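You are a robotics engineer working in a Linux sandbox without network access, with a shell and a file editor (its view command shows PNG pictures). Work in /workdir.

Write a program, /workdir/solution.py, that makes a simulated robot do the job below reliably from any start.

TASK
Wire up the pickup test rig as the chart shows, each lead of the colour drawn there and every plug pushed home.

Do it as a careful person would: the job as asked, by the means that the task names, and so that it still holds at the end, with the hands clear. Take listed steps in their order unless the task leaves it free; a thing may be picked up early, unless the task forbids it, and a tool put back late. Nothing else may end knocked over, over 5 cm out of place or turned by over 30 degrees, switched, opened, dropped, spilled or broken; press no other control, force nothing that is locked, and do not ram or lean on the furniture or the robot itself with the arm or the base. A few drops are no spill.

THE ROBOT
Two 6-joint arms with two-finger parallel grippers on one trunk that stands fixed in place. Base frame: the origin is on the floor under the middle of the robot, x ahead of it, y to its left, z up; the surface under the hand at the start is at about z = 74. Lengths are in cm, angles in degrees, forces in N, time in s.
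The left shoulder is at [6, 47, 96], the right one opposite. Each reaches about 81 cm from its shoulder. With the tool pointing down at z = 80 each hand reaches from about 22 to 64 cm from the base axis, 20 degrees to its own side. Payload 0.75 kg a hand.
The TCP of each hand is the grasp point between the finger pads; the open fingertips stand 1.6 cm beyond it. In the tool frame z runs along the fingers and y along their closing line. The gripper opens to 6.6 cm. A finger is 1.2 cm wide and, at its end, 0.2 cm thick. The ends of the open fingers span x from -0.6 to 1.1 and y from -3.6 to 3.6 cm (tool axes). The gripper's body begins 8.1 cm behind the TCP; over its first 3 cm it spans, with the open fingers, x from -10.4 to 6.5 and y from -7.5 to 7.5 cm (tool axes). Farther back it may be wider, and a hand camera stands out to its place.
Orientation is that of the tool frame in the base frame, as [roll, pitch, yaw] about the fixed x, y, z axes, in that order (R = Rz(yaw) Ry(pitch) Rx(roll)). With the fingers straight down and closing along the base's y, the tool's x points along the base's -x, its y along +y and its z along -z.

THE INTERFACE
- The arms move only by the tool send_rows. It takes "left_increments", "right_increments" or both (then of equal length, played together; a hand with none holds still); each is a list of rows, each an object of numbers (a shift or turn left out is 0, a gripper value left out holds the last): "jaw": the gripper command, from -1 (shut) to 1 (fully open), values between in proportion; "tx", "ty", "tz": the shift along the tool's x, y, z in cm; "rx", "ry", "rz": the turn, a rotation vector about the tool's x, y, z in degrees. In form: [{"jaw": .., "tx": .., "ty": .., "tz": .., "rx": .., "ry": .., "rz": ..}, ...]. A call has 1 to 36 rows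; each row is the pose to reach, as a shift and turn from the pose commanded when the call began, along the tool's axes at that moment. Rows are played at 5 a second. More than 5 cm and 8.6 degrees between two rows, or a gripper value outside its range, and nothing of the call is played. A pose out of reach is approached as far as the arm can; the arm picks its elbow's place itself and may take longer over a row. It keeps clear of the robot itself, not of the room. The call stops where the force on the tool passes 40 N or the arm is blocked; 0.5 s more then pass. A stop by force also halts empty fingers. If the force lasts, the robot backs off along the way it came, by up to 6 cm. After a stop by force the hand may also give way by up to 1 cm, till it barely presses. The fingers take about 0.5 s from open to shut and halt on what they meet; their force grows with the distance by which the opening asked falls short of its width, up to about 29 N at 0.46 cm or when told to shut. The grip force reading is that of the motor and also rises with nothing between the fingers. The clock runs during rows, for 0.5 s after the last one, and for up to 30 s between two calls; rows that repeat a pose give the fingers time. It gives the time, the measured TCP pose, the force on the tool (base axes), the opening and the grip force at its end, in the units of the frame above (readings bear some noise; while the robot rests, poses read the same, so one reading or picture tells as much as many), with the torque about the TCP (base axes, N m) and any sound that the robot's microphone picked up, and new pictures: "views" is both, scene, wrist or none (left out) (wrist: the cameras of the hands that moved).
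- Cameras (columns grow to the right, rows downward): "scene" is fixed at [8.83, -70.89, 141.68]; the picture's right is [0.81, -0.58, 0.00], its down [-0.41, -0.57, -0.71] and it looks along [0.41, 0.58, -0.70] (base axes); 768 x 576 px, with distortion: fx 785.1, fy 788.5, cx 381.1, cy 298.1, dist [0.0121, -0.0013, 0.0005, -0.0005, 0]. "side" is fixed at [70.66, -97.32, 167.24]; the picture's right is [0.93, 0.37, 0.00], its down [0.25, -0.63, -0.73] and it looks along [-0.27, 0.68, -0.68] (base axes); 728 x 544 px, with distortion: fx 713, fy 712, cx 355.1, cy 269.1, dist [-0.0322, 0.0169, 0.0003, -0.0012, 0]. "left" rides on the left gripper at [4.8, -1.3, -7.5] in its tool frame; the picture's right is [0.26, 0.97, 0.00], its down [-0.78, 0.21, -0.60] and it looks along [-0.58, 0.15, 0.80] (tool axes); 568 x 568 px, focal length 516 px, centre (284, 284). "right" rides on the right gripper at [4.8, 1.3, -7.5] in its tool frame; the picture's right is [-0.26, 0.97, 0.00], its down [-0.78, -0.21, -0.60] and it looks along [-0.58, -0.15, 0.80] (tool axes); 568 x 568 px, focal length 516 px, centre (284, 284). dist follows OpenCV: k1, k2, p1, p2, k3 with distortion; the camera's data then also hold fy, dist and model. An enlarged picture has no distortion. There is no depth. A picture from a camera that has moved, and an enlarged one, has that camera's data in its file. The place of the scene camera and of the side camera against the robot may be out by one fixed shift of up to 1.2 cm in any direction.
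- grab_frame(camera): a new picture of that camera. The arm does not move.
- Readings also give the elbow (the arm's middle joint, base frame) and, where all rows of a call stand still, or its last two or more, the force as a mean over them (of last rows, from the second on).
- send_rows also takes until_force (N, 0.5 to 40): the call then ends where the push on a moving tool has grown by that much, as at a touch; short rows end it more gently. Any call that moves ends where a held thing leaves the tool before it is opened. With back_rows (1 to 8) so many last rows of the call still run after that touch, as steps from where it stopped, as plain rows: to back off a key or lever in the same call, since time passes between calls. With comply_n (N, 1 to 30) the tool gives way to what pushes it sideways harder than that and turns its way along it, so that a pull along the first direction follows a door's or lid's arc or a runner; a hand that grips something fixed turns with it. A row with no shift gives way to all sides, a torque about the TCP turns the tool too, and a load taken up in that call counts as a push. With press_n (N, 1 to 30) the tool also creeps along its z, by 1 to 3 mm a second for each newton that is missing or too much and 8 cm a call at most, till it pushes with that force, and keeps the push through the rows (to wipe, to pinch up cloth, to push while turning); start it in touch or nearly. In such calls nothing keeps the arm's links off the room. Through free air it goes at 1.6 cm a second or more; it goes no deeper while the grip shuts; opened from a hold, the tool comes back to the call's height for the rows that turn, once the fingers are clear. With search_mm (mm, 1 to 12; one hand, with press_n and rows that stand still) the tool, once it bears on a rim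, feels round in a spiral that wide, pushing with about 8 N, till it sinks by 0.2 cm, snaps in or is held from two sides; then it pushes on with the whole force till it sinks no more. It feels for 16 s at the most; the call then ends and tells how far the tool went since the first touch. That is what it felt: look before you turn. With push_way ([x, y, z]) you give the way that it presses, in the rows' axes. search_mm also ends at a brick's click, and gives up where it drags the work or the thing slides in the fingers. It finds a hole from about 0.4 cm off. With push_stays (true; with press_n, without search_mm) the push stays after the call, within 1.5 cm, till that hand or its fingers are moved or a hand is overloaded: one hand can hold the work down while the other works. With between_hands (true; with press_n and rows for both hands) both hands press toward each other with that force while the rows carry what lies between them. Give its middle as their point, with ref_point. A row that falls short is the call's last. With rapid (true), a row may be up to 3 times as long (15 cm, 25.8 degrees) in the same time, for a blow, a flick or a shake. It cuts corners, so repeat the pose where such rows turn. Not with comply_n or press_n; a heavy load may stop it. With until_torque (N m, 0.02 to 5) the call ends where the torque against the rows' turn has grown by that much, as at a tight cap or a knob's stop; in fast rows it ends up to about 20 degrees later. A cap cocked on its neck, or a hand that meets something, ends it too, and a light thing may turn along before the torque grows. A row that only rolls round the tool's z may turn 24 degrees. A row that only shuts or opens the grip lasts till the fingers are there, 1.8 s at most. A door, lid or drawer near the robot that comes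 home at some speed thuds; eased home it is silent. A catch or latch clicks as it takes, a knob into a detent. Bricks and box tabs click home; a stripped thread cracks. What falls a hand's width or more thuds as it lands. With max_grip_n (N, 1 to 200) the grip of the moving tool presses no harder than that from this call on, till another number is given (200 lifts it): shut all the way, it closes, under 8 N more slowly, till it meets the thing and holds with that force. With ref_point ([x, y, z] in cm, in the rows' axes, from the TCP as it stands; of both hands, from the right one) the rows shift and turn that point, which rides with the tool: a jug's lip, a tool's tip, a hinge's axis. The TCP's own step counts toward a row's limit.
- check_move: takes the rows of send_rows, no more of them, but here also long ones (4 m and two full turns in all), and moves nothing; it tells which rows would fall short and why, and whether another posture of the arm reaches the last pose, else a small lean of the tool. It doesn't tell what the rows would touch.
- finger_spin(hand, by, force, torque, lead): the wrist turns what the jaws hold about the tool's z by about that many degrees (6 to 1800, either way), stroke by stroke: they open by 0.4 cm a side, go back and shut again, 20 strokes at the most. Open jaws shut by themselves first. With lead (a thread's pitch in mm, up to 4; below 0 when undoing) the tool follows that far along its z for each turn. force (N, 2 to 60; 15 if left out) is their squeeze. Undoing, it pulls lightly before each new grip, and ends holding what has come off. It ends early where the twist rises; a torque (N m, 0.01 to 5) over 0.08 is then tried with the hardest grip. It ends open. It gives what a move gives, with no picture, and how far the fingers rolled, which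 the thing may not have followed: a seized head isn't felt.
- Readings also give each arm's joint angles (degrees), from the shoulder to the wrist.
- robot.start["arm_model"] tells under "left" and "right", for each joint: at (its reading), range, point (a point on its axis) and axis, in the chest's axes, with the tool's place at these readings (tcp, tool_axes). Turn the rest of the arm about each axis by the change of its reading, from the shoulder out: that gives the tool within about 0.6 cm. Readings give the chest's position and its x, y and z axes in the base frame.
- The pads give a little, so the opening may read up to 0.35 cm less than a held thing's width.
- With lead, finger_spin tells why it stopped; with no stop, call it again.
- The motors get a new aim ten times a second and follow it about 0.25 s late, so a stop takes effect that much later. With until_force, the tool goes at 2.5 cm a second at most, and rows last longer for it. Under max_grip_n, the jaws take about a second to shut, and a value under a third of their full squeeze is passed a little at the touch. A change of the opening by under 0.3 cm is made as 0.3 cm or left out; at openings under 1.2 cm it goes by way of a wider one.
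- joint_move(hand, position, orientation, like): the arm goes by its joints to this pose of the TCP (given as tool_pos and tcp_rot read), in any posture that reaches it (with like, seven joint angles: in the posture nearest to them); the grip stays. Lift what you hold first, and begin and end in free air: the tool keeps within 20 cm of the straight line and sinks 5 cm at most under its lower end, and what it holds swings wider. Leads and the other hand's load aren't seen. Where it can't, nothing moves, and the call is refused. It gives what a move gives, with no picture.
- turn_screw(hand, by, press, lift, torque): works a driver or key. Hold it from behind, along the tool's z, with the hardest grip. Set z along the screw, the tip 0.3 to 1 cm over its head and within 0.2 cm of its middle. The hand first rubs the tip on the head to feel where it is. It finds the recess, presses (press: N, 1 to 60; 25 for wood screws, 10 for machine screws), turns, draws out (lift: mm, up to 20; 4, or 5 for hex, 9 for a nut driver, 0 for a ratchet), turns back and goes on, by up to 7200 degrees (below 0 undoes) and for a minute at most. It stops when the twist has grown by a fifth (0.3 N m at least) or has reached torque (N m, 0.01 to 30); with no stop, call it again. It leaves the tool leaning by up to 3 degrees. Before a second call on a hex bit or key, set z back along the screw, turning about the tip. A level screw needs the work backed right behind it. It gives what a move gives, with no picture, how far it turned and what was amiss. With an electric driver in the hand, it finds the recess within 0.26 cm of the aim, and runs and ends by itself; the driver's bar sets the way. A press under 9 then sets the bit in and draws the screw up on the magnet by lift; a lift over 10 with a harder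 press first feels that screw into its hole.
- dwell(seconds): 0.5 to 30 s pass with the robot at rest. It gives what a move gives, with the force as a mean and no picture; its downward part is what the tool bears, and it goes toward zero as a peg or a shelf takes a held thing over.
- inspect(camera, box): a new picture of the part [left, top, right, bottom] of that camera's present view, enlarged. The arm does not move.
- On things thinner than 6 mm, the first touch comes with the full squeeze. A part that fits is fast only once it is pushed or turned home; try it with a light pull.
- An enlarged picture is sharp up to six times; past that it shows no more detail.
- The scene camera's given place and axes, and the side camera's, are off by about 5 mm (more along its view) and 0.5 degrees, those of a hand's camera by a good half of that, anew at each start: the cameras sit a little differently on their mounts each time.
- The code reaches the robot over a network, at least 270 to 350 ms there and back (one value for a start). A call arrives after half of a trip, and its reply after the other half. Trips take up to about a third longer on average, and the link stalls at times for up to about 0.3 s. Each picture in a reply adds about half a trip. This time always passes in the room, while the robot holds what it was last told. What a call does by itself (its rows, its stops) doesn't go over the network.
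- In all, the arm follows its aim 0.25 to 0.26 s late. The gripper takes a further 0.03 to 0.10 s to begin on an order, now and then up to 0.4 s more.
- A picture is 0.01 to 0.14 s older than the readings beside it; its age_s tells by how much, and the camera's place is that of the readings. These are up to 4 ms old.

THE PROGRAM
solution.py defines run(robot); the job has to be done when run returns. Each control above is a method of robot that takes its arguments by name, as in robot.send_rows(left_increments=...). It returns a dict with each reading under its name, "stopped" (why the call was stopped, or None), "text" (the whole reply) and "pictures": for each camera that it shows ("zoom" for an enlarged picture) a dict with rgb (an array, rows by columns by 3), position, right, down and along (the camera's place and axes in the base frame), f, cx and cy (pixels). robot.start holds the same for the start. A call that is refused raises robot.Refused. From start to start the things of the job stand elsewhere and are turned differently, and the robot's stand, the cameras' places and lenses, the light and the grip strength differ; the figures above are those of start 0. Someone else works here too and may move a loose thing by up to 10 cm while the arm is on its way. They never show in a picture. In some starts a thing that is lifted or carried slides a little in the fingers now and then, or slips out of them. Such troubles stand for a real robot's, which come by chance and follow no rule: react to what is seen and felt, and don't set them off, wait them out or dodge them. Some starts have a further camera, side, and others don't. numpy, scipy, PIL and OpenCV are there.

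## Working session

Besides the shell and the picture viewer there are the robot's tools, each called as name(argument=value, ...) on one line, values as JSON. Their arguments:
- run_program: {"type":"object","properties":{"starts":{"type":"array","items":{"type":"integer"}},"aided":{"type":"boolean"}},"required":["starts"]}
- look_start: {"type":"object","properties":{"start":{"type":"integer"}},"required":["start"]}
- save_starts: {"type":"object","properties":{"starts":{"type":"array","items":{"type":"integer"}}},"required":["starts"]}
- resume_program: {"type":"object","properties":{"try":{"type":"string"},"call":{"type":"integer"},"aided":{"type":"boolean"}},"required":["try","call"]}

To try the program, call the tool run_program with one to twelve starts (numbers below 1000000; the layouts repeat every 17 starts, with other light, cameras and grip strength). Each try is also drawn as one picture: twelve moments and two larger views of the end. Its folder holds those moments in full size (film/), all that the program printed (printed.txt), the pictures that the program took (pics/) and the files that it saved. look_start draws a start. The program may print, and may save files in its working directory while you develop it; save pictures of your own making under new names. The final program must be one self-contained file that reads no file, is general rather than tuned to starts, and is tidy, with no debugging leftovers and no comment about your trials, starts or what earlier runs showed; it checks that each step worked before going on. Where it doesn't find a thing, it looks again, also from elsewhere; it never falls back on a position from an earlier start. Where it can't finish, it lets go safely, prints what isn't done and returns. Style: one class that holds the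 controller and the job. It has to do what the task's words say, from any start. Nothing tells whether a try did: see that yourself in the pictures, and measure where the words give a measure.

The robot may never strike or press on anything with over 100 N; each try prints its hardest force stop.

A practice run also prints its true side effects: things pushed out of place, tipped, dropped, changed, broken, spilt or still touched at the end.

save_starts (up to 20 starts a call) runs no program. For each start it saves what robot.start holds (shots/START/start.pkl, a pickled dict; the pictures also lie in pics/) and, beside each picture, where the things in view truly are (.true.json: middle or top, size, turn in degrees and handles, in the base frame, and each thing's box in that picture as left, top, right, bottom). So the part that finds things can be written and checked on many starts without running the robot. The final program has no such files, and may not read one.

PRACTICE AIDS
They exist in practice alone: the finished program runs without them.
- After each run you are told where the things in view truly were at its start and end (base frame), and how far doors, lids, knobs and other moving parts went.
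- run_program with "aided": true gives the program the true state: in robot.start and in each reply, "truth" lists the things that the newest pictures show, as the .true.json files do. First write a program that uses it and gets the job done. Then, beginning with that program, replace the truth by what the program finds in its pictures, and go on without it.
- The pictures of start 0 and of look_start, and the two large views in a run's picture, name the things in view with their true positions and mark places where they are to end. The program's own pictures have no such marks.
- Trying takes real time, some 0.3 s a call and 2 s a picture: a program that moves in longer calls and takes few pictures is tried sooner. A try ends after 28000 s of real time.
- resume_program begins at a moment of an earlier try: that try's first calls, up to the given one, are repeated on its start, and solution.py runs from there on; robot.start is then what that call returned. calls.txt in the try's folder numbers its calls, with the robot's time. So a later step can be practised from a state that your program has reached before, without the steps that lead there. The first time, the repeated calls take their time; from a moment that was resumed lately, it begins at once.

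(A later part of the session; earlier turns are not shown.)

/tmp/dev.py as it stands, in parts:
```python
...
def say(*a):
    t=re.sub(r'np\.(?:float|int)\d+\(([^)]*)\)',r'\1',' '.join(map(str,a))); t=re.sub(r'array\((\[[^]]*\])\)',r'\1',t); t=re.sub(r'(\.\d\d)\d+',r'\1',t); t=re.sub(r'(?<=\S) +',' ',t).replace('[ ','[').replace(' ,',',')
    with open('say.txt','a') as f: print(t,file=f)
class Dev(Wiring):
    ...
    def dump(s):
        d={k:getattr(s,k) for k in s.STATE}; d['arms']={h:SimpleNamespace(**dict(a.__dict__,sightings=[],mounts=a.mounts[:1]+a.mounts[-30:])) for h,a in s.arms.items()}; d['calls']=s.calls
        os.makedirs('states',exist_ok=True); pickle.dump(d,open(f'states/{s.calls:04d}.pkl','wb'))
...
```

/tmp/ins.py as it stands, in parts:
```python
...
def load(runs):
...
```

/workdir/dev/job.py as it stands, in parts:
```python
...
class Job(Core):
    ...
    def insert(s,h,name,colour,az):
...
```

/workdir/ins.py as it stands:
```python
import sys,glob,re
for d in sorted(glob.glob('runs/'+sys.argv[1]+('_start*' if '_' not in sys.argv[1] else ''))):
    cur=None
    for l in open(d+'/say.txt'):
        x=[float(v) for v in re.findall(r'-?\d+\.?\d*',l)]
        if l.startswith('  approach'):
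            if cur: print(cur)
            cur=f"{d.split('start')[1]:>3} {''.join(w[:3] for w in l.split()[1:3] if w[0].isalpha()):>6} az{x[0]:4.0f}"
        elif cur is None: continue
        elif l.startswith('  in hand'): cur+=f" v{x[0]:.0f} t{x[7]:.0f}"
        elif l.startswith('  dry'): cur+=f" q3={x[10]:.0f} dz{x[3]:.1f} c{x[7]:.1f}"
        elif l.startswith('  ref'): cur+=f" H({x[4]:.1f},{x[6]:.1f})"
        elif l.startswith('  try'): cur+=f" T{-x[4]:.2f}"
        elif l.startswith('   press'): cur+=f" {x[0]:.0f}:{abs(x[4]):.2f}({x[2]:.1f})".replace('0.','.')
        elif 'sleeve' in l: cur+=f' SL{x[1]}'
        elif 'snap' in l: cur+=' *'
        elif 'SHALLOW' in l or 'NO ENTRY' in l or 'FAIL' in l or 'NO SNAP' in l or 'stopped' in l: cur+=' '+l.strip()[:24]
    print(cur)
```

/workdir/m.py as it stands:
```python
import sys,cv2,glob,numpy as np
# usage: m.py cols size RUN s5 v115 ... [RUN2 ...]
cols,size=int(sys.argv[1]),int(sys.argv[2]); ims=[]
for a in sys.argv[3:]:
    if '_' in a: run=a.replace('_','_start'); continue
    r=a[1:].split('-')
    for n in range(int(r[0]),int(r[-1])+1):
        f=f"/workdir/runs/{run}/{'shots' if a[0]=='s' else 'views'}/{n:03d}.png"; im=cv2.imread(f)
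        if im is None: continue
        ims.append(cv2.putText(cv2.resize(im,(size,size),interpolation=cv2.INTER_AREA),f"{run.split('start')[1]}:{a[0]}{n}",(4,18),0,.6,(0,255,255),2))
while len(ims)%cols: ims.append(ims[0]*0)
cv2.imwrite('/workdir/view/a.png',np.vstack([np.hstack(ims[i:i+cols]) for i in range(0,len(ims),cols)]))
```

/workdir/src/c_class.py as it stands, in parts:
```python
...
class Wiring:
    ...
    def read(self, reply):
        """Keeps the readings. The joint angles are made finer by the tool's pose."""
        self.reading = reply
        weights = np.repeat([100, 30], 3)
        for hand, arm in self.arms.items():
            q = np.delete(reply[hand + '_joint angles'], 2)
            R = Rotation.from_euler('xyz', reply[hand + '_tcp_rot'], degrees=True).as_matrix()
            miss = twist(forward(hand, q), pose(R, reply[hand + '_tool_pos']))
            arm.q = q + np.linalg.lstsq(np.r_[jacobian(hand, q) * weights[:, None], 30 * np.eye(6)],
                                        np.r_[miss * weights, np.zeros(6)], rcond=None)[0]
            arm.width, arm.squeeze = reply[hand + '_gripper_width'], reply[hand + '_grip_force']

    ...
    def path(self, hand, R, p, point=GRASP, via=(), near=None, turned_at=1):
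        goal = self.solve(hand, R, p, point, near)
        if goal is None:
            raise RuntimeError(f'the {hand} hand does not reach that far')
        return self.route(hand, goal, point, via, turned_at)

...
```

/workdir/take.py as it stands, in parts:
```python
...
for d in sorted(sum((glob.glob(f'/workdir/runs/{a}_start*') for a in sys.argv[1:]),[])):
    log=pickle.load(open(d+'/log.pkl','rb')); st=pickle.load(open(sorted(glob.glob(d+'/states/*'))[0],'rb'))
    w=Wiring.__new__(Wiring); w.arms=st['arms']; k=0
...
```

```bash
cd /workdir; f(){ awk -v a="$2" -v b="$3" '/ step /{for(i=1;i<=NF;i++) if($i=="call") c=$(i+1)} c>=a && c<=b' runs/050_start$1/say.txt | cut -c1-150; }; f 58 225 720 | grep -v 'slide\|shift \|press\|slip\|corner\|approach\|TEXT..heard' | head -150
```

```text
 step green [] [] plug None call 232 t 645.5
  hanging [96, 97] [([1.02, 0.08, -0.17], [-0.01, 0.09, -1. ], 0.74)]
  hanging [98, 99] [([-0.03, 0.06, 0.06], [0.01, 0.07, -1. ], 0.75)]
  pinch [49.26 -4.04 106.31] kink 0.0 azimuth -70 [-0.49 -0.68 6.42]
 step green [] [] plug cord call 243 t 698.3
  carried [-0.11 0.1 0.98] [[0.6, 0.2, 2.3], [-0.4, 0.3, 1.4]]
  in hand 104 [0.03 -0.01 1.55] was [-0.08 -0. 1.46] tilt 50.70 53.36 0.58
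  ref 105 stroke err [0.29 -0.04 0.15] hole [0.16 0.06 0.15] seen [0.45 0.09 0. ]
  try [0. 0.] got [-0.08 0.02 -0.42]
   TEXT ['heard: snap']
 step green ['bridge pickup'] [] None cord call 264 t 746.3
  hanging [110, 111] [([-0.4, 0.04, 0.28], [-0.04, 0.15, -0.99], 0.75)]
  take -25 1.06 112
  seat [-0.24 0.31 -6.02] [-0.02 0.16 -0.99] 1.06
   TEXT ['stopped in row 2 (right hand): the held thing left the tool; the commanded pose is now the measured one']
FAIL stopped in row 2 (right hand): the held thing left the tool; the commanded pose is now the measured one call 280 [0.17, 0.49]
  shot 3
 step green ['bridge pickup'] [] None cord call 286 t 792.5
  hanging [116, 117] [([-0.84, 0.04, -0.1 ], [-0.04, 0.15, -0.99], 0.73)]
  take -25 1.12 118
  seat [-0.3 0.12 -6.65] [-0.05 0.14 -0.99] 1.12
  seated 1.09 27.9 126
 step green ['bridge pickup'] [] plug None call 311 t 840.1
  carried [-0.48 0.15 -0.26] [[8.3, 6.1, -4.4]]
  in hand 129 [0.2 0.07 1.08] was [0.69 0. 1.49] tilt 41.65 49.87 0.49
  in hand 132 [0.19 0.02 1.06] was [0.2 0.07 1.08] tilt 43.11 41.65 0.58
  ref 133 stroke err [0.07 -0.16 0.2 ] hole [-0.23 0. 0.2 ] seen [0.1 0.02 0. ]
  try [0. 0.] got [-0.04 0.06 -0.27]
   TEXT ['heard: snap']
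  shot 4
== namespace(colour='black', sockets=('tone out', 'amp in'), side='left', worker='left', helper='right', carried=False, tried=[]) t 899.8
 step black [] [] None None call 338 t 899.8
  table views [137, 138, 139]
  found [([38.38, 36.19, 74.6 ], [0.43, -0.9, 0. ], 0.7), ([42.01, 37.9, 74.6 ], [0.43, -0.9, 0. ], 0.7)]
  option -10.5 [42.01 37.9 74.6 ] left
  pick view 140 [([-0.07, -0.02, 0. ], 0.66)]
  pick view 141 [([-0.02, 0., 0. ], 0.68)]
  closed 1.09 opening 3.4 at [0.52 0.31 -0.06] tilt 50.80
 step black [] [] plug None call 349 t 939.5
  hanging [142, 143] [([0.45, 1.93, 0.72], [-0.11, -0., -0.99], 0.75), ([-0.62, 1.02, 0.8 ], [0.39, 0.43, -0.81], 0.46)]
  hanging [144, 145] [([-0.06, -0.05, -0.05], [-0.11, -0.01, -0.99], 0.78)]
  pinch [49.98 4.95 107.08] kink 0.0 azimuth 70 [0.83 -0.44 6.41]
 step black [] [] plug cord call 361 t 989.4
  carried [-0.42 0.18 -0.1 ] [[1.5, 0.4, 2.4], [-0.1, 0.4, 0.9]]
  in hand 150 [0.29 0.06 1.26] was [0.33 0. 1.3 ] tilt 50.20 50.80 0.71
  ref 151 stroke err [0.05 0.11 -0.05] hole [0.1 -0.02 -0.05] seen [-0.05 0.01 0. ]
  try [0. 0.] got [-0.08 -0. -0.42]
   TEXT ['heard: snap']
 step black ['tone out'] [] None cord call 381 t 1033.6
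  hanging [156, 157] [([0.56, 0.61, 0.48], [0.1, 0.05, -0.99], 0.74)]
  take -30 1.22 158
  take 15 1.12 159
  seat [0.38 1.1 -6.22] [0.11 0.05 -0.99] 1.12
  seated 1.09 28.3 165
 step black ['tone out'] [] plug None call 409 t 1088.0
  carried [0.15 -0.13 -0.03] [[0.9, -0.7, 1.9]]
  in hand 168 [0.12 0.01 1.25] was [0.11 0. 1.22] tilt 34.60 50.03 0.60
  in hand 171 [0.12 0.01 1.25] was [0.12 0.01 1.25] tilt 34.69 34.60 0.63
  ref 172 stroke err [0.49 -0.17 0.09] hole [-0.1 -0.01 0.09] seen [-0.01 -0.02 0. ]
  try [0. 0.] got [-0.04 -0.02 -0.03]
  try [0.08 0. ] got [0.05 -0.1 -0.11]
  NO ENTRY
  in hand 177 [0.08 0.04 1.19] was [0.12 0.01 1.25] tilt 54.32 34.69 0.61
  in hand 180 [0.08 0.02 1.19] was [0.08 0.04 1.19] tilt 54.23 54.32 0.67
  ref 181 stroke err [0.2 0.01 0.01] hole [-0.08 0.01 0.01] seen [-0.1 0.02 0. ]
  try [0. 0.] got [-0. 0.06 -0.07]
  try [-0. -0.04] got [0.04 0.01 -0.23]
  NO ENTRY
  in hand 186 [0.07 0.04 1.17] was [0.08 0.02 1.19] tilt 65.45 54.23 0.59
  in hand 189 [0.04 0.03 1.16] was [0.08 0.02 1.19] tilt 81.13 54.23 0.57
  in hand 192 [0.07 0.04 1.19] was [0.08 0.02 1.19] tilt 67.26 54.23 0.59
FAIL the plug has turned in the fingers call 456 [1.09, 3.04]
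  shot 5
 step black ['tone out'] [] plug None call 461 t 1204.8
  pinch [48.3 8.71 96.22] kink 0.0 azimuth 70 [-0.33 -1.79 5.15]
  shot 6
 step black ['tone out'] [] None cord call 474 t 1233.4
  hanging [197, 198] [([0.49, 0.3, 1.14], [0.05, 0.22, -0.97], 0.75)]
  take -30 1.22 199
  take 15 1.09 200
  seat [-0.04 2.1 -5.04] [0.05 0.23 -0.97] 1.09
  seated 1.09 28.5 205
 step black ['tone out'] [] plug None call 499 t 1279.9
  carried [-0.27 -0.16 -0.28] [[2.3, -0.9, 2.0]]
  in hand 208 [-0.06 -0.07 0.88] was [0.1 0. 1. ] tilt 35.92 49.98 0.58
  in hand 211 [-0.03 0.02 0.92] was [-0.06 -0.07 0.88] tilt 33.69 35.92 0.60
  ref 212 stroke err [0.4 -0.09 0.06] hole [-0.08 -0.01 0.06] seen [-0.03 -0.01 0. ]
  NO ENTRY
  in hand 215 [0.13 0.03 1.16] was [-0.03 0.02 0.92] tilt 33.94 33.69 0.55
  ref 216 stroke err [0.06 -0.07 -0.22] hole [0.25 -0.04 -0.22] seen [-0. 0. 0.]
  try [0. 0.] got [0.01 0.02 -0.19]
  try [-0.04 -0. ] got [0.1 -0.03 -0.24]
  try [-0.12 0. ] got [0. 0.06 -0.13]
  NO ENTRY
  in hand 222 [-0.12 0.04 0.77] was [0.13 0.03 1.16] tilt 56.32 33.94 0.55
  in hand 225 [-0.16 0.02 0.74] was [-0.12 0.04 0.77] tilt 58.12 56.32 0.64
  ref 226 stroke err [0.22 0.08 0.1 ] hole [-0.39 0.04 0.1 ] seen [-0.15 -0.01 0. ]
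  try [0. 0.] got [-0.04 -0.03 -0.28]
   TEXT ['heard: snap']
  shot 7
== namespace(colour='black', sockets=('tone in', 'volume out'), side='right', worker='right', helper='left', carried=False, tried=[]) t 1398.1
 step black [] [] None None call 552 t 1398.1
  table views [230, 231, 232]
  found [([40.08, -12.87, 74.6 ], [-0.57, 0.82, 0. ], 0.72), ([36.81, -15.18, 74.6 ], [-0.56, 0.83, 0. ], 0.71), ([58.26, -15.12, 74.6 ], [-0.58, 0.82
  option -10.8 [40.08 -12.87 74.6 ] right
  pick view 233 [([-0., 0.01, 0. ], 0.67)]
  pick view 234 [([-0.02, -0.07, 0. ], 0.68)]
  closed 1.09 opening 3.4 at [0.32 0.08 -0.02] tilt 49.69
 step black [] [] plug None call 564 t 1439.3
  hanging [235, 236] [([0.21, -0.52, 0.99], [-0.08, -0.07, -0.99], 0.77)]
  hanging [237, 238] [([0., 0., 0.02], [-0.1, -0.06, -0.99], 0.76)]
  pinch [49.58 -3.42 107.45] kink 0.0 azimuth -70 [0.61 0.6 6.44]
 step black [] [] plug cord call 575 t 1480.5
  carried [0.4 0.59 1.07] [[0.3, -0.4, 1.9], [1.0, 0.0, 1.2]]
  in hand 243 [0.41 -0.06 1.51] was [0.32 -0. 1.43] tilt 52.78 49.69 0.70
  ref 244 stroke err [0.21 -0.05 0.03] hole [0.39 0.04 0.03] seen [0.43 0.04 0. ]
  try [0. 0.] got [0. -0.02 -0.43]
   TEXT ['heard: snap']
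 step black ['tone in'] [] None cord call 595 t 1524.7
  hanging [249, 250] [([0.38, -0.77, 0.63], [-0.06, -0.08, -1. ], 0.7)]
  take -15 1.22 251
  take 20 1.22 252
  seat [0.09 -0.94 -6.18] [-0.06 -0.08 -1. ] 1.22
  seated 1.22 27.9 259
 step black ['tone in'] [] plug None call 626 t 1583.3
  carried [0.07 0.19 0.33] [[0.4, -0.3, 1.5]]
  in hand 262 [0.61 0.11 1.45] was [0.34 0. 1.23] tilt 30.14 49.76 0.57
  in hand 265 [0.43 0.1 1.31] was [0.34 0. 1.23] tilt 29.10 49.76 0.57
  in hand 268 [0.54 0.1 1.44] was [0.34 0. 1.23] tilt 31.67 49.76 0.57
FAIL the plug has turned in the fingers call 639 [3.04, 1.22]
  shot 8
 step black ['tone in'] [] plug None call 644 t 1624.8
  pinch [48.58 7.21 97.53] kink 0.14 azimuth -70 [-0.13 -0.2 5.44]
   TEXT ['stopped in row 7 (left hand): the force on the tool passed its limit at 40 N (the readings are from after the ']
FAIL stopped in row 7 (left hand): the force on the tool passed its limit at 40 N (the readings are from after the stop); the commanded pose is now th
  shot 9
   TEXT ['stopped in row 4 (left hand): the force on the tool passed its limit at 40 N (the readings are from after the ']
 step black ['tone in'] [] plug None call 653 t 1646.2
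  pinch [48.33 7.18 97.32] kink 0.11 azimuth -70 [-0.28 -0.14 5.54]
  shot 10
 step black ['tone in'] [] None cord call 664 t 1667.7
  hanging [275, 276] [([0.07, 0.33, 0.46], [-0.11, -0.05, -0.99], 0.77)]
  take -10 0.53 277
  take -10 0.0 278
  take -10 0.0 279
  take -10 1.09 280
  seat [-0.86 -0.25 -5.22] [-0.09 -0.06 -0.99] 1.09
   TEXT ['stopped in row 2 (right hand): the held thing left the tool; the commanded pose is now the measured one']
FAIL stopped in row 2 (right hand): the held thing left the tool; the commanded pose is now the measured one call 706 [0.13, 0.53]
  shot 11
```

```bash
cd /workdir; cat > /tmp/w.py <<'E'
import sys; sys.path.insert(0,'/tmp')
from ins import *
np.set_printoptions(precision=2,suppress=True)
S=load(['039','040','041','042','043','044','045','046'])
S=[s for s in S if s['kind'] in('second','end') and s['w']]
for kind in ('second','end'):
  print(kind)
  for lo,hi in((0,1.1),(1.1,1.125),(1.125,1.15),(1.15,1.175),(1.175,1.2),(1.2,1.4)):
    s=[x for x in S if lo<=x['w']<hi and x['kind']==kind]
    print(lo,hi,len(s),dict(collections.Counter(x['out'] for x in s)),np.bincount([min(max(x['shifts']),9) for x in s if x['shifts']]))
S=[s for s in S if s['kind']=='second']
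ax=np.array([.766,0,.643]); pr=np.array([-.643,0,.766])
for name,f,edges in (('axial',lambda x:x['mid']@ax,(-9,.7,.85,1,1.15,1.3,9)),('perp',lambda x:x['mid']@pr,(-9,.55,.62,.7,.78,.85,9)),('dtilt',lambda x:x['tilt']-50,(-99,-4,-2,0,2,4,99))):
  print(name)
  for lo,hi in zip(edges,edges[1:]):
    s=[x for x in S if lo<=f(x)<hi]
    print(lo,hi,len(s),dict(collections.Counter(x['out'] for x in s)),np.bincount([min(max(x['shifts']),9) for x in s if x['shifts']]))
T=[s for s in load(['039','040','041','042','043','044','045','046']) if s['kind']=='table']
print('table',len(T),dict(collections.Counter(x['out'] for x in T)),np.mean([x['mid']@ax for x in T]),np.std([x['mid']@ax for x in T]),np.mean([x['mid']@pr for x in T]),np.std([x['mid']@pr for x in T]))
print('seat fails')
for x in load(['050']):
  if x['out']!='snap': print(x['run'],x['sock'],x['out'],x['w'],round(x['mid']@ax,2),round(x['mid']@pr,2),x['tilt'])
E
python3 /tmp/w.py
```

```text
second
0 1.1 33 {'snap': 32, 'SHALLOW': 1} [18  8  3  0  1  1  1  0  0  1]
1.1 1.125 101 {'SHALLOW': 6, 'NOENTRY': 3, 'snap': 89, 'nosnap': 3} [36 30 15  5  2  4  0  0  0  6]
1.125 1.15 43 {'snap': 38, 'SHALLOW': 4, 'nosnap': 1} [19 16  1  2  0  0  0  0  1  4]
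1.15 1.175 71 {'SHALLOW': 5, 'snap': 66} [35 13 11  2  2  2  1  0  0  5]
1.175 1.2 20 {'snap': 19, 'nosnap': 1} [10  6  1  1  1  1]
1.2 1.4 68 {'snap': 63, 'SHALLOW': 1, 'NOENTRY': 4} [32 17  7  3  1  2  0  0  1  1]
end
0 1.1 20 {'snap': 18, 'nosnap': 1, 'SHALLOW': 1} [8 7 2 1 0 0 0 0 1 1]
1.1 1.125 25 {'nosnap': 3, 'snap': 21, 'SHALLOW': 1} [14  7  2  1  0  0  0  0  0  1]
1.125 1.15 2 {'snap': 2} [0 1 1]
1.15 1.175 2 {'nosnap': 1, 'snap': 1} [2]
1.175 1.2 0 {} []
1.2 1.4 0 {} []
axial
-9 0.7 11 {'NOENTRY': 1, 'SHALLOW': 1, 'snap': 7, 'nosnap': 2} [4 0 2 0 2 1 0 0 0 1]
0.7 0.85 22 {'SHALLOW': 1, 'snap': 19, 'NOENTRY': 2} [13  4  0  0  0  1  0  0  1  1]
0.85 1 105 {'snap': 96, 'SHALLOW': 8, 'nosnap': 1} [51 31 11  2  1  1  0  0  0  8]
1 1.15 121 {'nosnap': 2, 'snap': 115, 'SHALLOW': 3, 'NOENTRY': 1} [53 32 16  7  2  6  0  0  1  3]
1.15 1.3 61 {'snap': 55, 'SHALLOW': 4, 'NOENTRY': 2} [23 18  7  3  2  1  1  0  0  4]
1.3 9 16 {'snap': 15, 'NOENTRY': 1} [6 5 2 1 0 0 1]
perp
-9 0.55 0 {} []
0.55 0.62 9 {'snap': 9} [4 5]
0.62 0.7 117 {'snap': 106, 'nosnap': 2, 'SHALLOW': 6, 'NOENTRY': 3} [48 33 10  6  4  5  1  0  1  6]
0.7 0.78 151 {'SHALLOW': 9, 'snap': 138, 'nosnap': 3, 'NOENTRY': 1} [69 36 24  5  2  3  1  0  1  9]
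0.78 0.85 52 {'NOENTRY': 3, 'snap': 48, 'SHALLOW': 1} [25 15  4  2  1  1  0  0  0  1]
0.85 9 7 {'snap': 6, 'SHALLOW': 1} [4 1 0 0 0 1 0 0 0 1]
dtilt
-99 -4 17 {'SHALLOW': 5, 'snap': 12} [5 3 0 3 0 1 0 0 0 5]
-4 -2 33 {'NOENTRY': 1, 'snap': 28, 'SHALLOW': 4} [14  6  3  1  1  2  0  0  1  4]
-2 0 161 {'snap': 149, 'SHALLOW': 6, 'nosnap': 3, 'NOENTRY': 3} [81 39 17  7  2  5  0  0  1  6]
0 2 100 {'snap': 97, 'SHALLOW': 2, 'NOENTRY': 1} [46 31 14  1  2  1  2  0  0  2]
2 4 19 {'snap': 17, 'nosnap': 1, 'NOENTRY': 1} [4 7 4 1 1 1]
4 99 6 {'snap': 4, 'nosnap': 1, 'NOENTRY': 1} [0 4 0 0 1]
table 376 {'snap': 374, 'nosnap': 1, 'NOENTRY': 1} 1.1106184574468085 0.1703931808793231 0.7872809308510639 0.0826255525100496
seat fails
050_47 selector middle nosnap 1.1 0.31 0.71 57.07
050_48 selector middle SHALLOW 1.14 0.07 0.78 50.27
050_49 amp in NOENTRY 1.14 1.06 0.8 43.7
050_49 volume out nosnap 1.23 0.08 0.75 49.89
050_49 amp power SHALLOW 1.11 1.22 0.66 49.88
050_50 selector middle nosnap 1.15 -0.16 0.7 53.96
050_58 amp in NOENTRY 1.12 0.9 0.88 34.69
```

```bash
cd /workdir; grep -h -A9 '  seat ' runs/050_start48/say.txt runs/050_start58/say.txt | grep 'seat\|slide\|TEXT' | cut -c1-130 | head -60
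```

```text
  seat [-0.28 -0.82 -6.28] [-0.02 -0.08 -1. ] 1.14
   slide 0.3 line tilt 49.28 y -0.06 len 6.41 slip 0.0 1.22 4.7 2.3 41
   slide 0.5 line tilt 49.91 y 0.11 len 6.52 slip 0.0 1.22 4.9 3.8 42
   slide 0.7 line tilt 47.91 y 0.03 len 6.50 slip 0.0 1.22 4.4 5.0 43
   slide 0.90 line tilt 50.79 y 0.10 len 7.57 slip 0.30 1.22 1.7 2.2 44
  seated 1.1 24.6 45
  seat [-0.23 -0.11 -6.2 ] [-0.04 -0.07 -1. ] 1.12
   slide 0.3 line tilt 49.93 y -0.01 len 6.22 slip 0.0 1.22 5.2 0.6 40
   slide 0.5 line tilt 49.54 y 0.14 len 6.30 slip 0.0 1.22 5.3 0.6 41
   slide 0.7 line tilt 49.96 y 0.03 len 6.43 slip 0.0 1.22 5.1 5.7 42
   slide 0.90 line tilt 49.69 y 0.05 len 6.40 slip 0.01 1.22 5.1 5.0 43
   slide 1.1 line tilt 50.43 y 0.16 len 7.54 slip 0.28 1.19 1.9 1.4 44
  seated 1.09 27.9 45
  seat [0.15 -0.53 -7.04] [0.02 -0.14 -0.99] 1.12
   slide 0.3 line tilt 49.85 y 0.43 len 7.10 slip 0.0 1.19 4.6 2.8 79
   slide 0.5 line tilt 50.74 y 0.19 len 7.29 slip 0.01 1.19 4.5 4.9 80
   slide 0.7 line tilt 49.93 y 0.00 len 7.59 slip 0.36 1.16 4.3 4.3 81
  seated 1.09 28.1 82
  seat [-0.24 0.31 -6.02] [-0.02 0.16 -0.99] 1.06
   TEXT ['stopped in row 2 (right hand): the held thing left the tool; the commanded pose is now the measured one']
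  seat [-0.3 0.12 -6.65] [-0.05 0.14 -0.99] 1.12
   slide 0.3 line tilt 50.31 y 0.08 len 6.52 slip 0.04 1.16 4.0 -0.3 120
   slide 0.5 line tilt 49.84 y 0.07 len 6.50 slip 0.04 1.16 4.6 -1.1 121
   slide 0.7 line tilt 49.71 y 0.02 len 6.53 slip 0.04 1.16 4.4 1.0 122
   slide 0.90 line tilt 50.11 y 0.08 len 6.62 slip 0.04 1.16 4.8 1.9 123
   slide 1.1 line tilt 50.29 y 0.03 len 6.64 slip 0.04 1.16 5.1 4.1 124
   slide 1.3 line tilt 50.40 y -0.02 len 6.75 slip 0.04 1.19 5.1 5.1 125
  seated 1.09 27.9 126
  seat [0.38 1.1 -6.22] [0.11 0.05 -0.99] 1.12
   slide 0.3 line tilt 53.97 y 0.20 len 6.35 slip 0.01 1.16 4.6 2.9 161
   slide 0.5 line tilt 51.08 y -0.05 len 6.41 slip 0.01 1.16 4.7 4.7 162
   slide 0.7 line tilt 50.34 y -0.04 len 6.48 slip 0.01 1.16 4.6 5.9 163
   slide 0.90 line tilt 49.76 y 0.01 len 6.82 slip 0.36 1.16 4.1 4.1 164
  seated 1.09 28.3 165
  seat [-0.04 2.1 -5.04] [0.05 0.23 -0.97] 1.09
   slide 0.3 line tilt 51.88 y 0.05 len 5.43 slip 0.05 1.16 2.8 1.0 202
   slide 0.5 line tilt 50.46 y 0.00 len 5.55 slip 0.03 1.19 3.2 3.0 203
   slide 0.7 line tilt 50.43 y -0.12 len 6.28 slip 0.55 1.16 2.5 4.4 204
  seated 1.09 28.5 205
  seat [0.09 -0.94 -6.18] [-0.06 -0.08 -1. ] 1.22
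   slide 0.3 line tilt 49.68 y -0.36 len 6.20 slip 0.0 1.29 4.7 -0.3 254
   slide 0.5 line tilt 49.61 y -0.12 len 6.28 slip 0.0 1.29 4.4 3.0 255
   slide 0.7 line tilt 50.11 y -0.00 len 6.31 slip 0.04 1.29 4.6 3.4 256
   slide 0.90 line tilt 49.86 y 0.02 len 6.26 slip 0.04 1.29 4.7 3.8 257
   slide 1.1 line tilt 50.45 y 0.08 len 6.60 slip 0.42 1.29 3.2 4.1 258
  seated 1.22 27.9 259
  seat [-0.86 -0.25 -5.22] [-0.09 -0.06 -0.99] 1.09
   slide 0.3 line tilt 51.42 y 0.20 len 5.13 slip 0.04 1.16 4.3 -1.8 282
   slide 0.5 line tilt 51.60 y 0.16 len 5.12 slip 0.06 1.16 4.7 -2.8 283
   TEXT ['stopped in row 2 (right hand): the held thing left the tool; the commanded pose is now the measured one']
```

```bash
cd /workdir; cat > /tmp/w2.py <<'E'
import sys; sys.path.insert(0,'/tmp')
from ins import *
np.set_printoptions(precision=2,suppress=True)
S=load(['037','038','039','040','041','042','043','044','045','046'])
for kind in ('table','end','second'):
  for sock in sorted({x['sock'] for x in S}):
   for hand in('left','right'):
    s=[x for x in S if x['sock']==sock and x['kind']==kind and x['hand']==hand]
    if len(s)>3: print(kind,sock,hand,len(s),dict(collections.Counter(x['out'] for x in s)),np.bincount([min(max(x['shifts']),9) for x in s if x['shifts']]),'az %.0f'%np.mean([x['az'] for x in s]),'err',np.mean([x['err'] for x in s],0),'h',np.mean([x['h'] for x in s],0))
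E
python3 /tmp/w2.py; python3 - <<'E'
import pickle
v=pickle.load(open('/workdir/runs/050_start48/views/040.pkl','rb'))
t=v['truth']
for x in t:
    if 'yellow' in str(x): print(str(x)[:400])
E
```

```text
{'name': 'yellow lead', 'centre': [49.9, -1.4, 92.9], 'corners': [[44.4, -1.7, 93.4], [53.4, -1.5, 93.4], [53.4, -1.4, 93.9], [44.8, -1.1, 98.7]], 'top_z': 99.0}
{'name': 'yellow plug', 'centre': [44.4, -1.9, 91.2], 'size': [1.2, 1.2, 5.0], 'yaw': 109.0, 'tilt': 7, 'foot_top_z': [88.6, 93.8]}
{'name': 'yellow plug', 'centre': [51.7, -1.5, 79.3], 'size': [1.2, 1.2, 5.0], 'yaw': 102.0, 'tilt': 1, 'foot_top_z': [76.8, 81.8]}Traceback (most recent call last):
  File "/tmp/w2.py", line 4, in <module>
    S=load(['037','038','039','040','041','042','043','044','045','046'])
  File "/tmp/ins.py", line 18, in load
    cur=dict(ih,run=d[5:].replace('start',''),col=col,sock=sock,az=az,kind=k,w=ww,clean=not bad,n=int(m[1]),err=vec(m[2]),h=vec(m[3]),seen=vec(m[4]),ev=[],shifts=[],out=None,hand='left' if az<0 else 'right'); S.append(cur)
                                                                                                      ~^^^
TypeError: 'NoneType' object is not subscriptable
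```

```bash
cd /workdir; sed -i "s/'037','038',//" /tmp/w2.py; python3 /tmp/w2.py
```

```text
table amp in left 15 {'snap': 15} [12  2  1] az -83 err [ 0.14  0.07 -0.1 ] h [ 0.16 -0.03 -0.1 ]
table battery left 50 {'snap': 49, 'NOENTRY': 1} [13 17 10  7  1  1] az -72 err [ 0.08 -0.01 -0.11] h [ 0.21 -0.06 -0.11]
table bridge pickup right 52 {'snap': 52} [42  8  1  1] az 71 err [ 0.11  0.05 -0.09] h [ 0.25  0.02 -0.09]
table middle pickup left 53 {'snap': 52, 'nosnap': 1} [35 16  1  1] az -70 err [ 0.09 -0.02 -0.1 ] h [ 0.04 -0.07 -0.1 ]
table neck pickup left 52 {'snap': 52} [40 10  2] az -71 err [ 0.08 -0.   -0.07] h [ 0.06 -0.03 -0.07]
table selector middle left 13 {'snap': 13} [11  1  0  0  1] az -78 err [ 0.09 -0.05 -0.1 ] h [ 0.11 -0.03 -0.1 ]
table selector out right 49 {'snap': 49} [37 11  1] az 74 err [ 0.1   0.02 -0.11] h [ 0.25  0.02 -0.11]
table tone in right 39 {'snap': 39} [33  6] az 88 err [ 0.14  0.01 -0.1 ] h [ 0.25  0.03 -0.1 ]
table tone out left 39 {'snap': 39} [29  9  1] az -87 err [ 0.11  0.02 -0.06] h [ 0.13 -0.04 -0.06]
table volume out right 14 {'snap': 14} [9 5] az 83 err [ 0.14  0.   -0.12] h [ 0.25  0.01 -0.12]
end middle pickup right 17 {'nosnap': 3, 'snap': 14} [9 5 3] az 69 err [ 0.08 -0.01 -0.02] h [ 0.05  0.01 -0.02]
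end tone in left 16 {'snap': 13, 'SHALLOW': 2, 'nosnap': 1} [7 6 1 0 0 0 0 0 0 2] az -37 err [ 0.14 -0.12 -0.01] h [ 0.04 -0.05 -0.03]
end tone out right 16 {'snap': 15, 'nosnap': 1} [8 4 1 2 0 0 0 0 1] az 92 err [ 0.14  0.01 -0.08] h [ 0.14  0.02 -0.08]
second amp in left 39 {'snap': 34, 'SHALLOW': 3, 'nosnap': 2} [11 18  4  1  0  2  0  0  0  3] az -80 err [ 0.11  0.03 -0.1 ] h [ 0.22 -0.04 -0.1 ]
second amp power left 48 {'nosnap': 2, 'snap': 39, 'NOENTRY': 4, 'SHALLOW': 3} [8 5 9 7 4 5 2 0 1 3] az -76 err [ 0.08  0.05 -0.16] h [ 0.42 -0.08 -0.2 ]
second selector bridge right 52 {'SHALLOW': 2, 'snap': 49, 'nosnap': 1} [33 13  3  1  0  0  0  0  0  2] az 78 err [ 0.11  0.01 -0.07] h [ 0.17  0.01 -0.07]
second selector middle left 53 {'snap': 53} [28 17  7  0  0  1] az -81 err [ 0.09 -0.03 -0.14] h [ 0.24 -0.07 -0.14]
second selector neck left 51 {'snap': 49, 'SHALLOW': 2} [32 10  4  1  1  1  0  0  0  2] az -78 err [ 0.1  -0.05 -0.12] h [ 0.23 -0.06 -0.13]
second volume in right 47 {'snap': 44, 'SHALLOW': 2, 'NOENTRY': 1} [19 14  6  2  2  0  0  0  1  2] az 80 err [ 0.1  -0.07 -0.12] h [ 0.25  0.02 -0.12]
second volume out right 39 {'snap': 35, 'SHALLOW': 3, 'NOENTRY': 1} [18 11  5  0  0  1  0  0  0  3] az 84 err [ 0.13 -0.06 -0.1 ] h [ 0.2   0.02 -0.1 ]
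```

```bash
cd /workdir; cat > /tmp/w3.py <<'E'
import sys; sys.path.insert(0,'/tmp')
from ins import *
np.set_printoptions(precision=2,suppress=True)
R=[]
for runs in (['041','044','045','046'],['050']):
  S=load(runs); logs={}
  for x in S:
    d='runs/'+x['run'].replace('_','_start')
    if d not in logs: logs={d:pickle.load(open(d+'/log.pkl','rb'))}
    v=pickle.load(open(f"{d}/views/{x['n']:03d}.pkl",'rb')); L=logs[d]; h=v['hand']
    r=[o for _,_,o in L[max(0,v['call']-6):v['call']+1] if h+'_grip_force' in o]
    x['sq']=np.mean([o[h+'_grip_force'] for o in r]); x['wd']=np.mean([o[h+'_gripper_width'] for o in r]); x['seat']=runs==['050']; x['hand']=h
    # true roll
    best=None
    for t in v['truth'] or []:
        if t['name']==x['col']+' plug':
            dd=np.linalg.norm(np.array(t['centre'])-v['tool'][:3,3])
            if best is None or dd<best[0]: best=(dd,t)
    x['yaw']=None
    if best and best[0]<3: x['yaw']=(best[1]['yaw']-np.degrees(np.arctan2(v['tool'][1,1],v['tool'][0,1])))
    R.append(x)
pickle.dump(R,open('/tmp/R.pkl','wb'))
for x in R:
    t=[y['sq'] for y in R if y['run']==x['run'] and y['hand']==x['hand'] and y['kind']=='table']
    x['rel']=x['sq']/np.mean(t) if t else np.nan
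for seat in (0,1):
  for kind in('table','second'):
    s=[x for x in R if x['seat']==seat and x['kind']==kind]
    print(seat,kind,len(s),'rel sq',np.nanpercentile([x['rel'] for x in s],[5,25,50,75,95]),'w',np.percentile([x['wd'] for x in s],[5,25,50,75,95]))
s=[x for x in R if not x['seat'] and x['kind']=='second']
for lo,hi in((0,1.095),(1.095,1.11),(1.11,1.13),(1.13,1.17),(1.17,1.3)):
    u=[x for x in s if lo<=x['wd']<hi]; print(lo,hi,len(u),dict(collections.Counter(x['out'] for x in u)),np.bincount([min(max(x['shifts']),9) for x in u if x['shifts']]))
for lo,hi in((0,24),(24,26),(26,28),(28,30),(30,50)):
  for kind in ('table','second'):
    u=[x for x in R if not x['seat'] and x['kind']==kind and lo<=x['sq']<hi]; print(kind,lo,hi,len(u),dict(collections.Counter(x['out'] for x in u)),np.bincount([min(max(x['shifts']),9) for x in u if x['shifts']]))
E
python3 /tmp/w3.py
```

```text
0 table 273 rel sq [0.99 1.   1.   1.   1.01] w [1.07 1.08 1.08 1.09 1.1 ]
0 second 247 rel sq [0.99 1.   1.   1.   1.01] w [1.09 1.11 1.14 1.18 1.22]
1 table 68 rel sq [1. 1. 1. 1. 1.] w [1.07 1.08 1.08 1.09 1.1 ]
1 second 65 rel sq [0.99 1.   1.   1.   1.01] w [1.07 1.08 1.09 1.1  1.14]
0 1.095 30 {'snap': 30} [17  7  2  1  1  1  1]
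1.095 1.11 35 {'snap': 33, 'nosnap': 2} [12 13  6  2  1  1]
1.11 1.13 40 {'snap': 33, 'SHALLOW': 5, 'NOENTRY': 2} [ 8 18  5  1  0  1  0  0  0  5]
1.13 1.17 75 {'snap': 71, 'SHALLOW': 4} [43 15  6  2  2  0  1  0  2  4]
1.17 1.3 67 {'snap': 62, 'SHALLOW': 1, 'NOENTRY': 4} [35 17  5  2  0  3  0  0  0  1]
table 0 24 28 {'snap': 28} [20  5  3]
second 0 24 25 {'snap': 23, 'nosnap': 1, 'SHALLOW': 1} [ 8 11  2  1  0  2  0  0  0  1]
table 24 26 61 {'snap': 60, 'NOENTRY': 1} [45  9  3  2  0  1]
second 24 26 56 {'snap': 52, 'SHALLOW': 2, 'NOENTRY': 2} [29 13  6  2  0  1  1  0  0  2]
table 26 28 21 {'snap': 21} [14  6  0  1]
second 26 28 21 {'snap': 20, 'NOENTRY': 1} [10  5  1  2  2]
table 28 30 38 {'snap': 38} [31  4  2  1]
second 28 30 35 {'snap': 33, 'SHALLOW': 2} [12 14  4  1  1  0  1  0  0  2]
table 30 50 125 {'snap': 124, 'nosnap': 1} [84 36  3  1  1]
second 30 50 110 {'snap': 101, 'SHALLOW': 5, 'nosnap': 1, 'NOENTRY': 3} [56 27 11  2  1  3  0  0  2  5]
```

```bash
cd /workdir; python3 m.py 4 400 050_58 v159 v160 v164 v165 v166 v200 v205 v206 v252 v259 v260 s8
```

```text
(no output)
```

View /workdir/view/a.png

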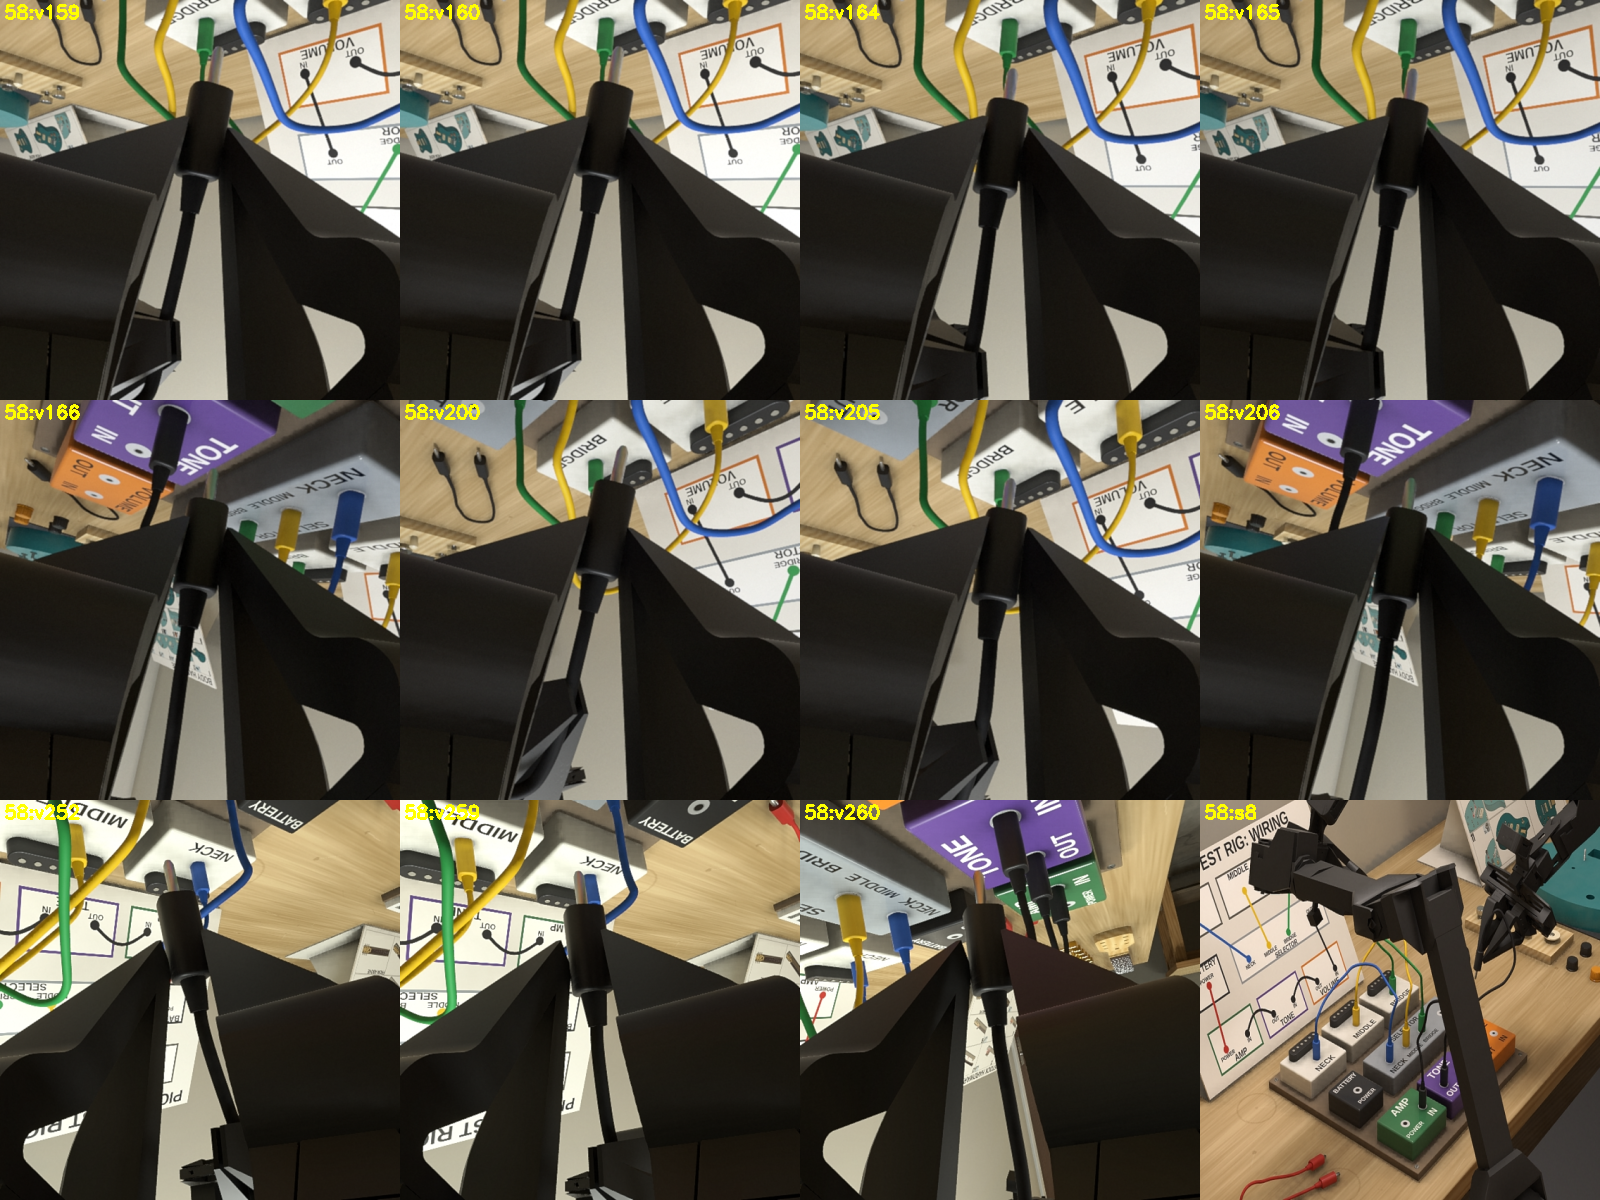

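```bash
cd /workdir; cat > /tmp/w4.py <<'E'
import sys,re,glob,pickle,numpy as np
np.set_printoptions(precision=2,suppress=True)
out=[]
for d in sorted(sum((glob.glob(f'runs/{r}_start*') for r in sys.argv[1:]),[])):
    col=None; kind='table'
    for l in open(d+'/say.txt'):
        if l.startswith('=='): col=re.search('yellow|blue|green|black|red',l).group(0)
        if l.startswith(' step'): kind='second' if re.search(r"\['[^']*'\] \[\] plug",l) else 'first'
        m=re.search(r'in hand (\d+) \[([^]]*)\] was \[([^]]*)\] tilt ([\d.]+) ([\d.]+) ([\d.]+)',l)
        if not m: continue
        v=pickle.load(open(f"{d}/views/{int(m[1]):03d}.pkl",'rb'))
        ts=[t for t in v['truth'] or [] if t['name']==col+' plug' and np.linalg.norm(np.array(t['centre'])-v['tool'][:3,3])<3]
        if not ts: continue
        tooltilt=np.degrees(np.arccos(-v['tool'][2,2]))
        out.append(dict(d=d,n=int(m[1]),col=col,kind=kind,est=float(m[4]),prev=float(m[5]),score=float(m[6]),true=ts[0].get('tilt',0),tool=tooltilt,hand=v['hand']))
pickle.dump(out,open('/tmp/tilts.pkl','wb'))
for col in ('yellow','blue','green','red','black'):
    s=[x for x in out if x['col']==col]
    e=np.array([abs(x['est']-x['tool'])-x['true'] for x in s])
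    print(col,len(s),np.percentile(e,[1,5,25,50,75,95,99]))
for x in out:
    if abs(x['est']-x['tool'])-x['true']>5: print(x['d'][5:],x['n'],x['col'],x['kind'],'est',x['est'],'prev',x['prev'],'tool %.1f'%x['tool'],'true',x['true'],x['score'])
E
python3 /tmp/w4.py 041 044 045 046 050
```

```text
yellow 142 [-33.11  -2.33  -0.82  -0.24   0.4    1.41   2.26]
blue 130 [-3.44 -1.93 -0.97 -0.46  0.26  1.07  1.67]
green 132 [-13.6   -2.42  -0.61  -0.01   0.49   2.62   4.6 ]
red 136 [-24.46  -6.82  -1.94  -0.81   0.33   1.96   4.97]
black 136 [-11.06  -4.1   -1.19  -0.36   0.28   1.22   4.26]
041_start36 177 red second est 59.51 prev 49.91 tool 50.3 true 4 0.61
044_start53 230 red first est 59.06 prev 42.0 tool 41.8 true 12 0.45
045_start49 129 black second est 80.24 prev 45.44 tool 46.0 true 23 0.61
045_start58 103 green second est 90.37 prev 60.96 tool 61.1 true 24 0.5
```

```bash
cd /workdir; python3 - <<'E'
import pickle,numpy as np
out=pickle.load(open('/tmp/tilts.pkl','rb'))
import collections
print(collections.Counter(x['d'][5:8] for x in out))
for x in out:
    if '050_start58' in x['d'] and x['n']>125: print(x['n'],x['col'],x['est'],x['prev'],round(x['tool'],1),x['true'],x['score'])
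for n in (156,159,160,161,162,163,164,165,166,167,168,200,205,206,252,259,260):
    v=pickle.load(open(f'runs/050_start58/views/{n:03d}.pkl','rb'))
    ts=[t for t in v['truth'] or [] if t['name']=='black plug' and np.linalg.norm(np.array(t['centre'])-v['tool'][:3,3])<(3 if n!=156 else 9)]
    print(n,round(np.degrees(np.arccos(-v['tool'][2,2])),1),[(t['centre'],t.get('tilt'),t.get('yaw')) for t in ts])
E
```

```text
Counter({'045': 154, '050': 144, '044': 132, '041': 124, '046': 122})
129 green 41.65 49.87 50.1 5 0.49
132 green 43.11 41.65 42.5 3 0.58
150 black 50.2 50.8 50.8 0 0.71
168 black 34.6 50.03 50.0 11 0.6
171 black 34.69 34.6 34.6 4 0.63
177 black 54.32 34.69 34.5 22 0.61
180 black 54.23 54.32 54.3 2 0.67
186 black 65.45 54.23 54.2 23 0.59
189 black 81.13 54.23 54.2 23 0.57
192 black 67.26 54.23 54.1 23 0.59
208 black 35.92 49.98 49.8 13 0.58
211 black 33.69 35.92 35.9 2 0.6
215 black 33.94 33.69 33.6 14 0.55
222 black 56.32 33.94 34.1 27 0.55
225 black 58.12 56.32 56.7 5 0.64
156 49.1 []
159 51.5 [([49.1, 11.2, 91.3], 7, 118.0)]
160 51.5 [([49.1, 11.2, 91.3], 7, 118.0)]
161 51.4 [([49.6, 10.7, 91.3], 9, 119.0)]
162 51.8 [([49.8, 10.1, 91.1], 12, 120.0)]
163 51.8 [([50.0, 9.9, 91.0], 14, 121.0)]
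164 51.3 [([50.0, 9.9, 91.0], 14, 122.0)]
165 51.3 [([50.0, 10.0, 91.0], 14, 123.0)]
166 49.4 [([40.0, 16.9, 85.0], 11, 110.0)]
167 50.1 [([40.5, 16.7, 83.6], 11, 109.0)]
168 50.0 [([40.7, 16.8, 82.4], 11, 109.0)]
200 41.5 [([49.1, 10.8, 92.0], 13, 126.0)]
205 41.0 [([49.4, 9.8, 91.5], 9, 122.0)]
206 49.6 [([40.5, 16.7, 85.7], 13, 109.0)]
252 44.1 []
259 43.7 []
260 50.0 []
```

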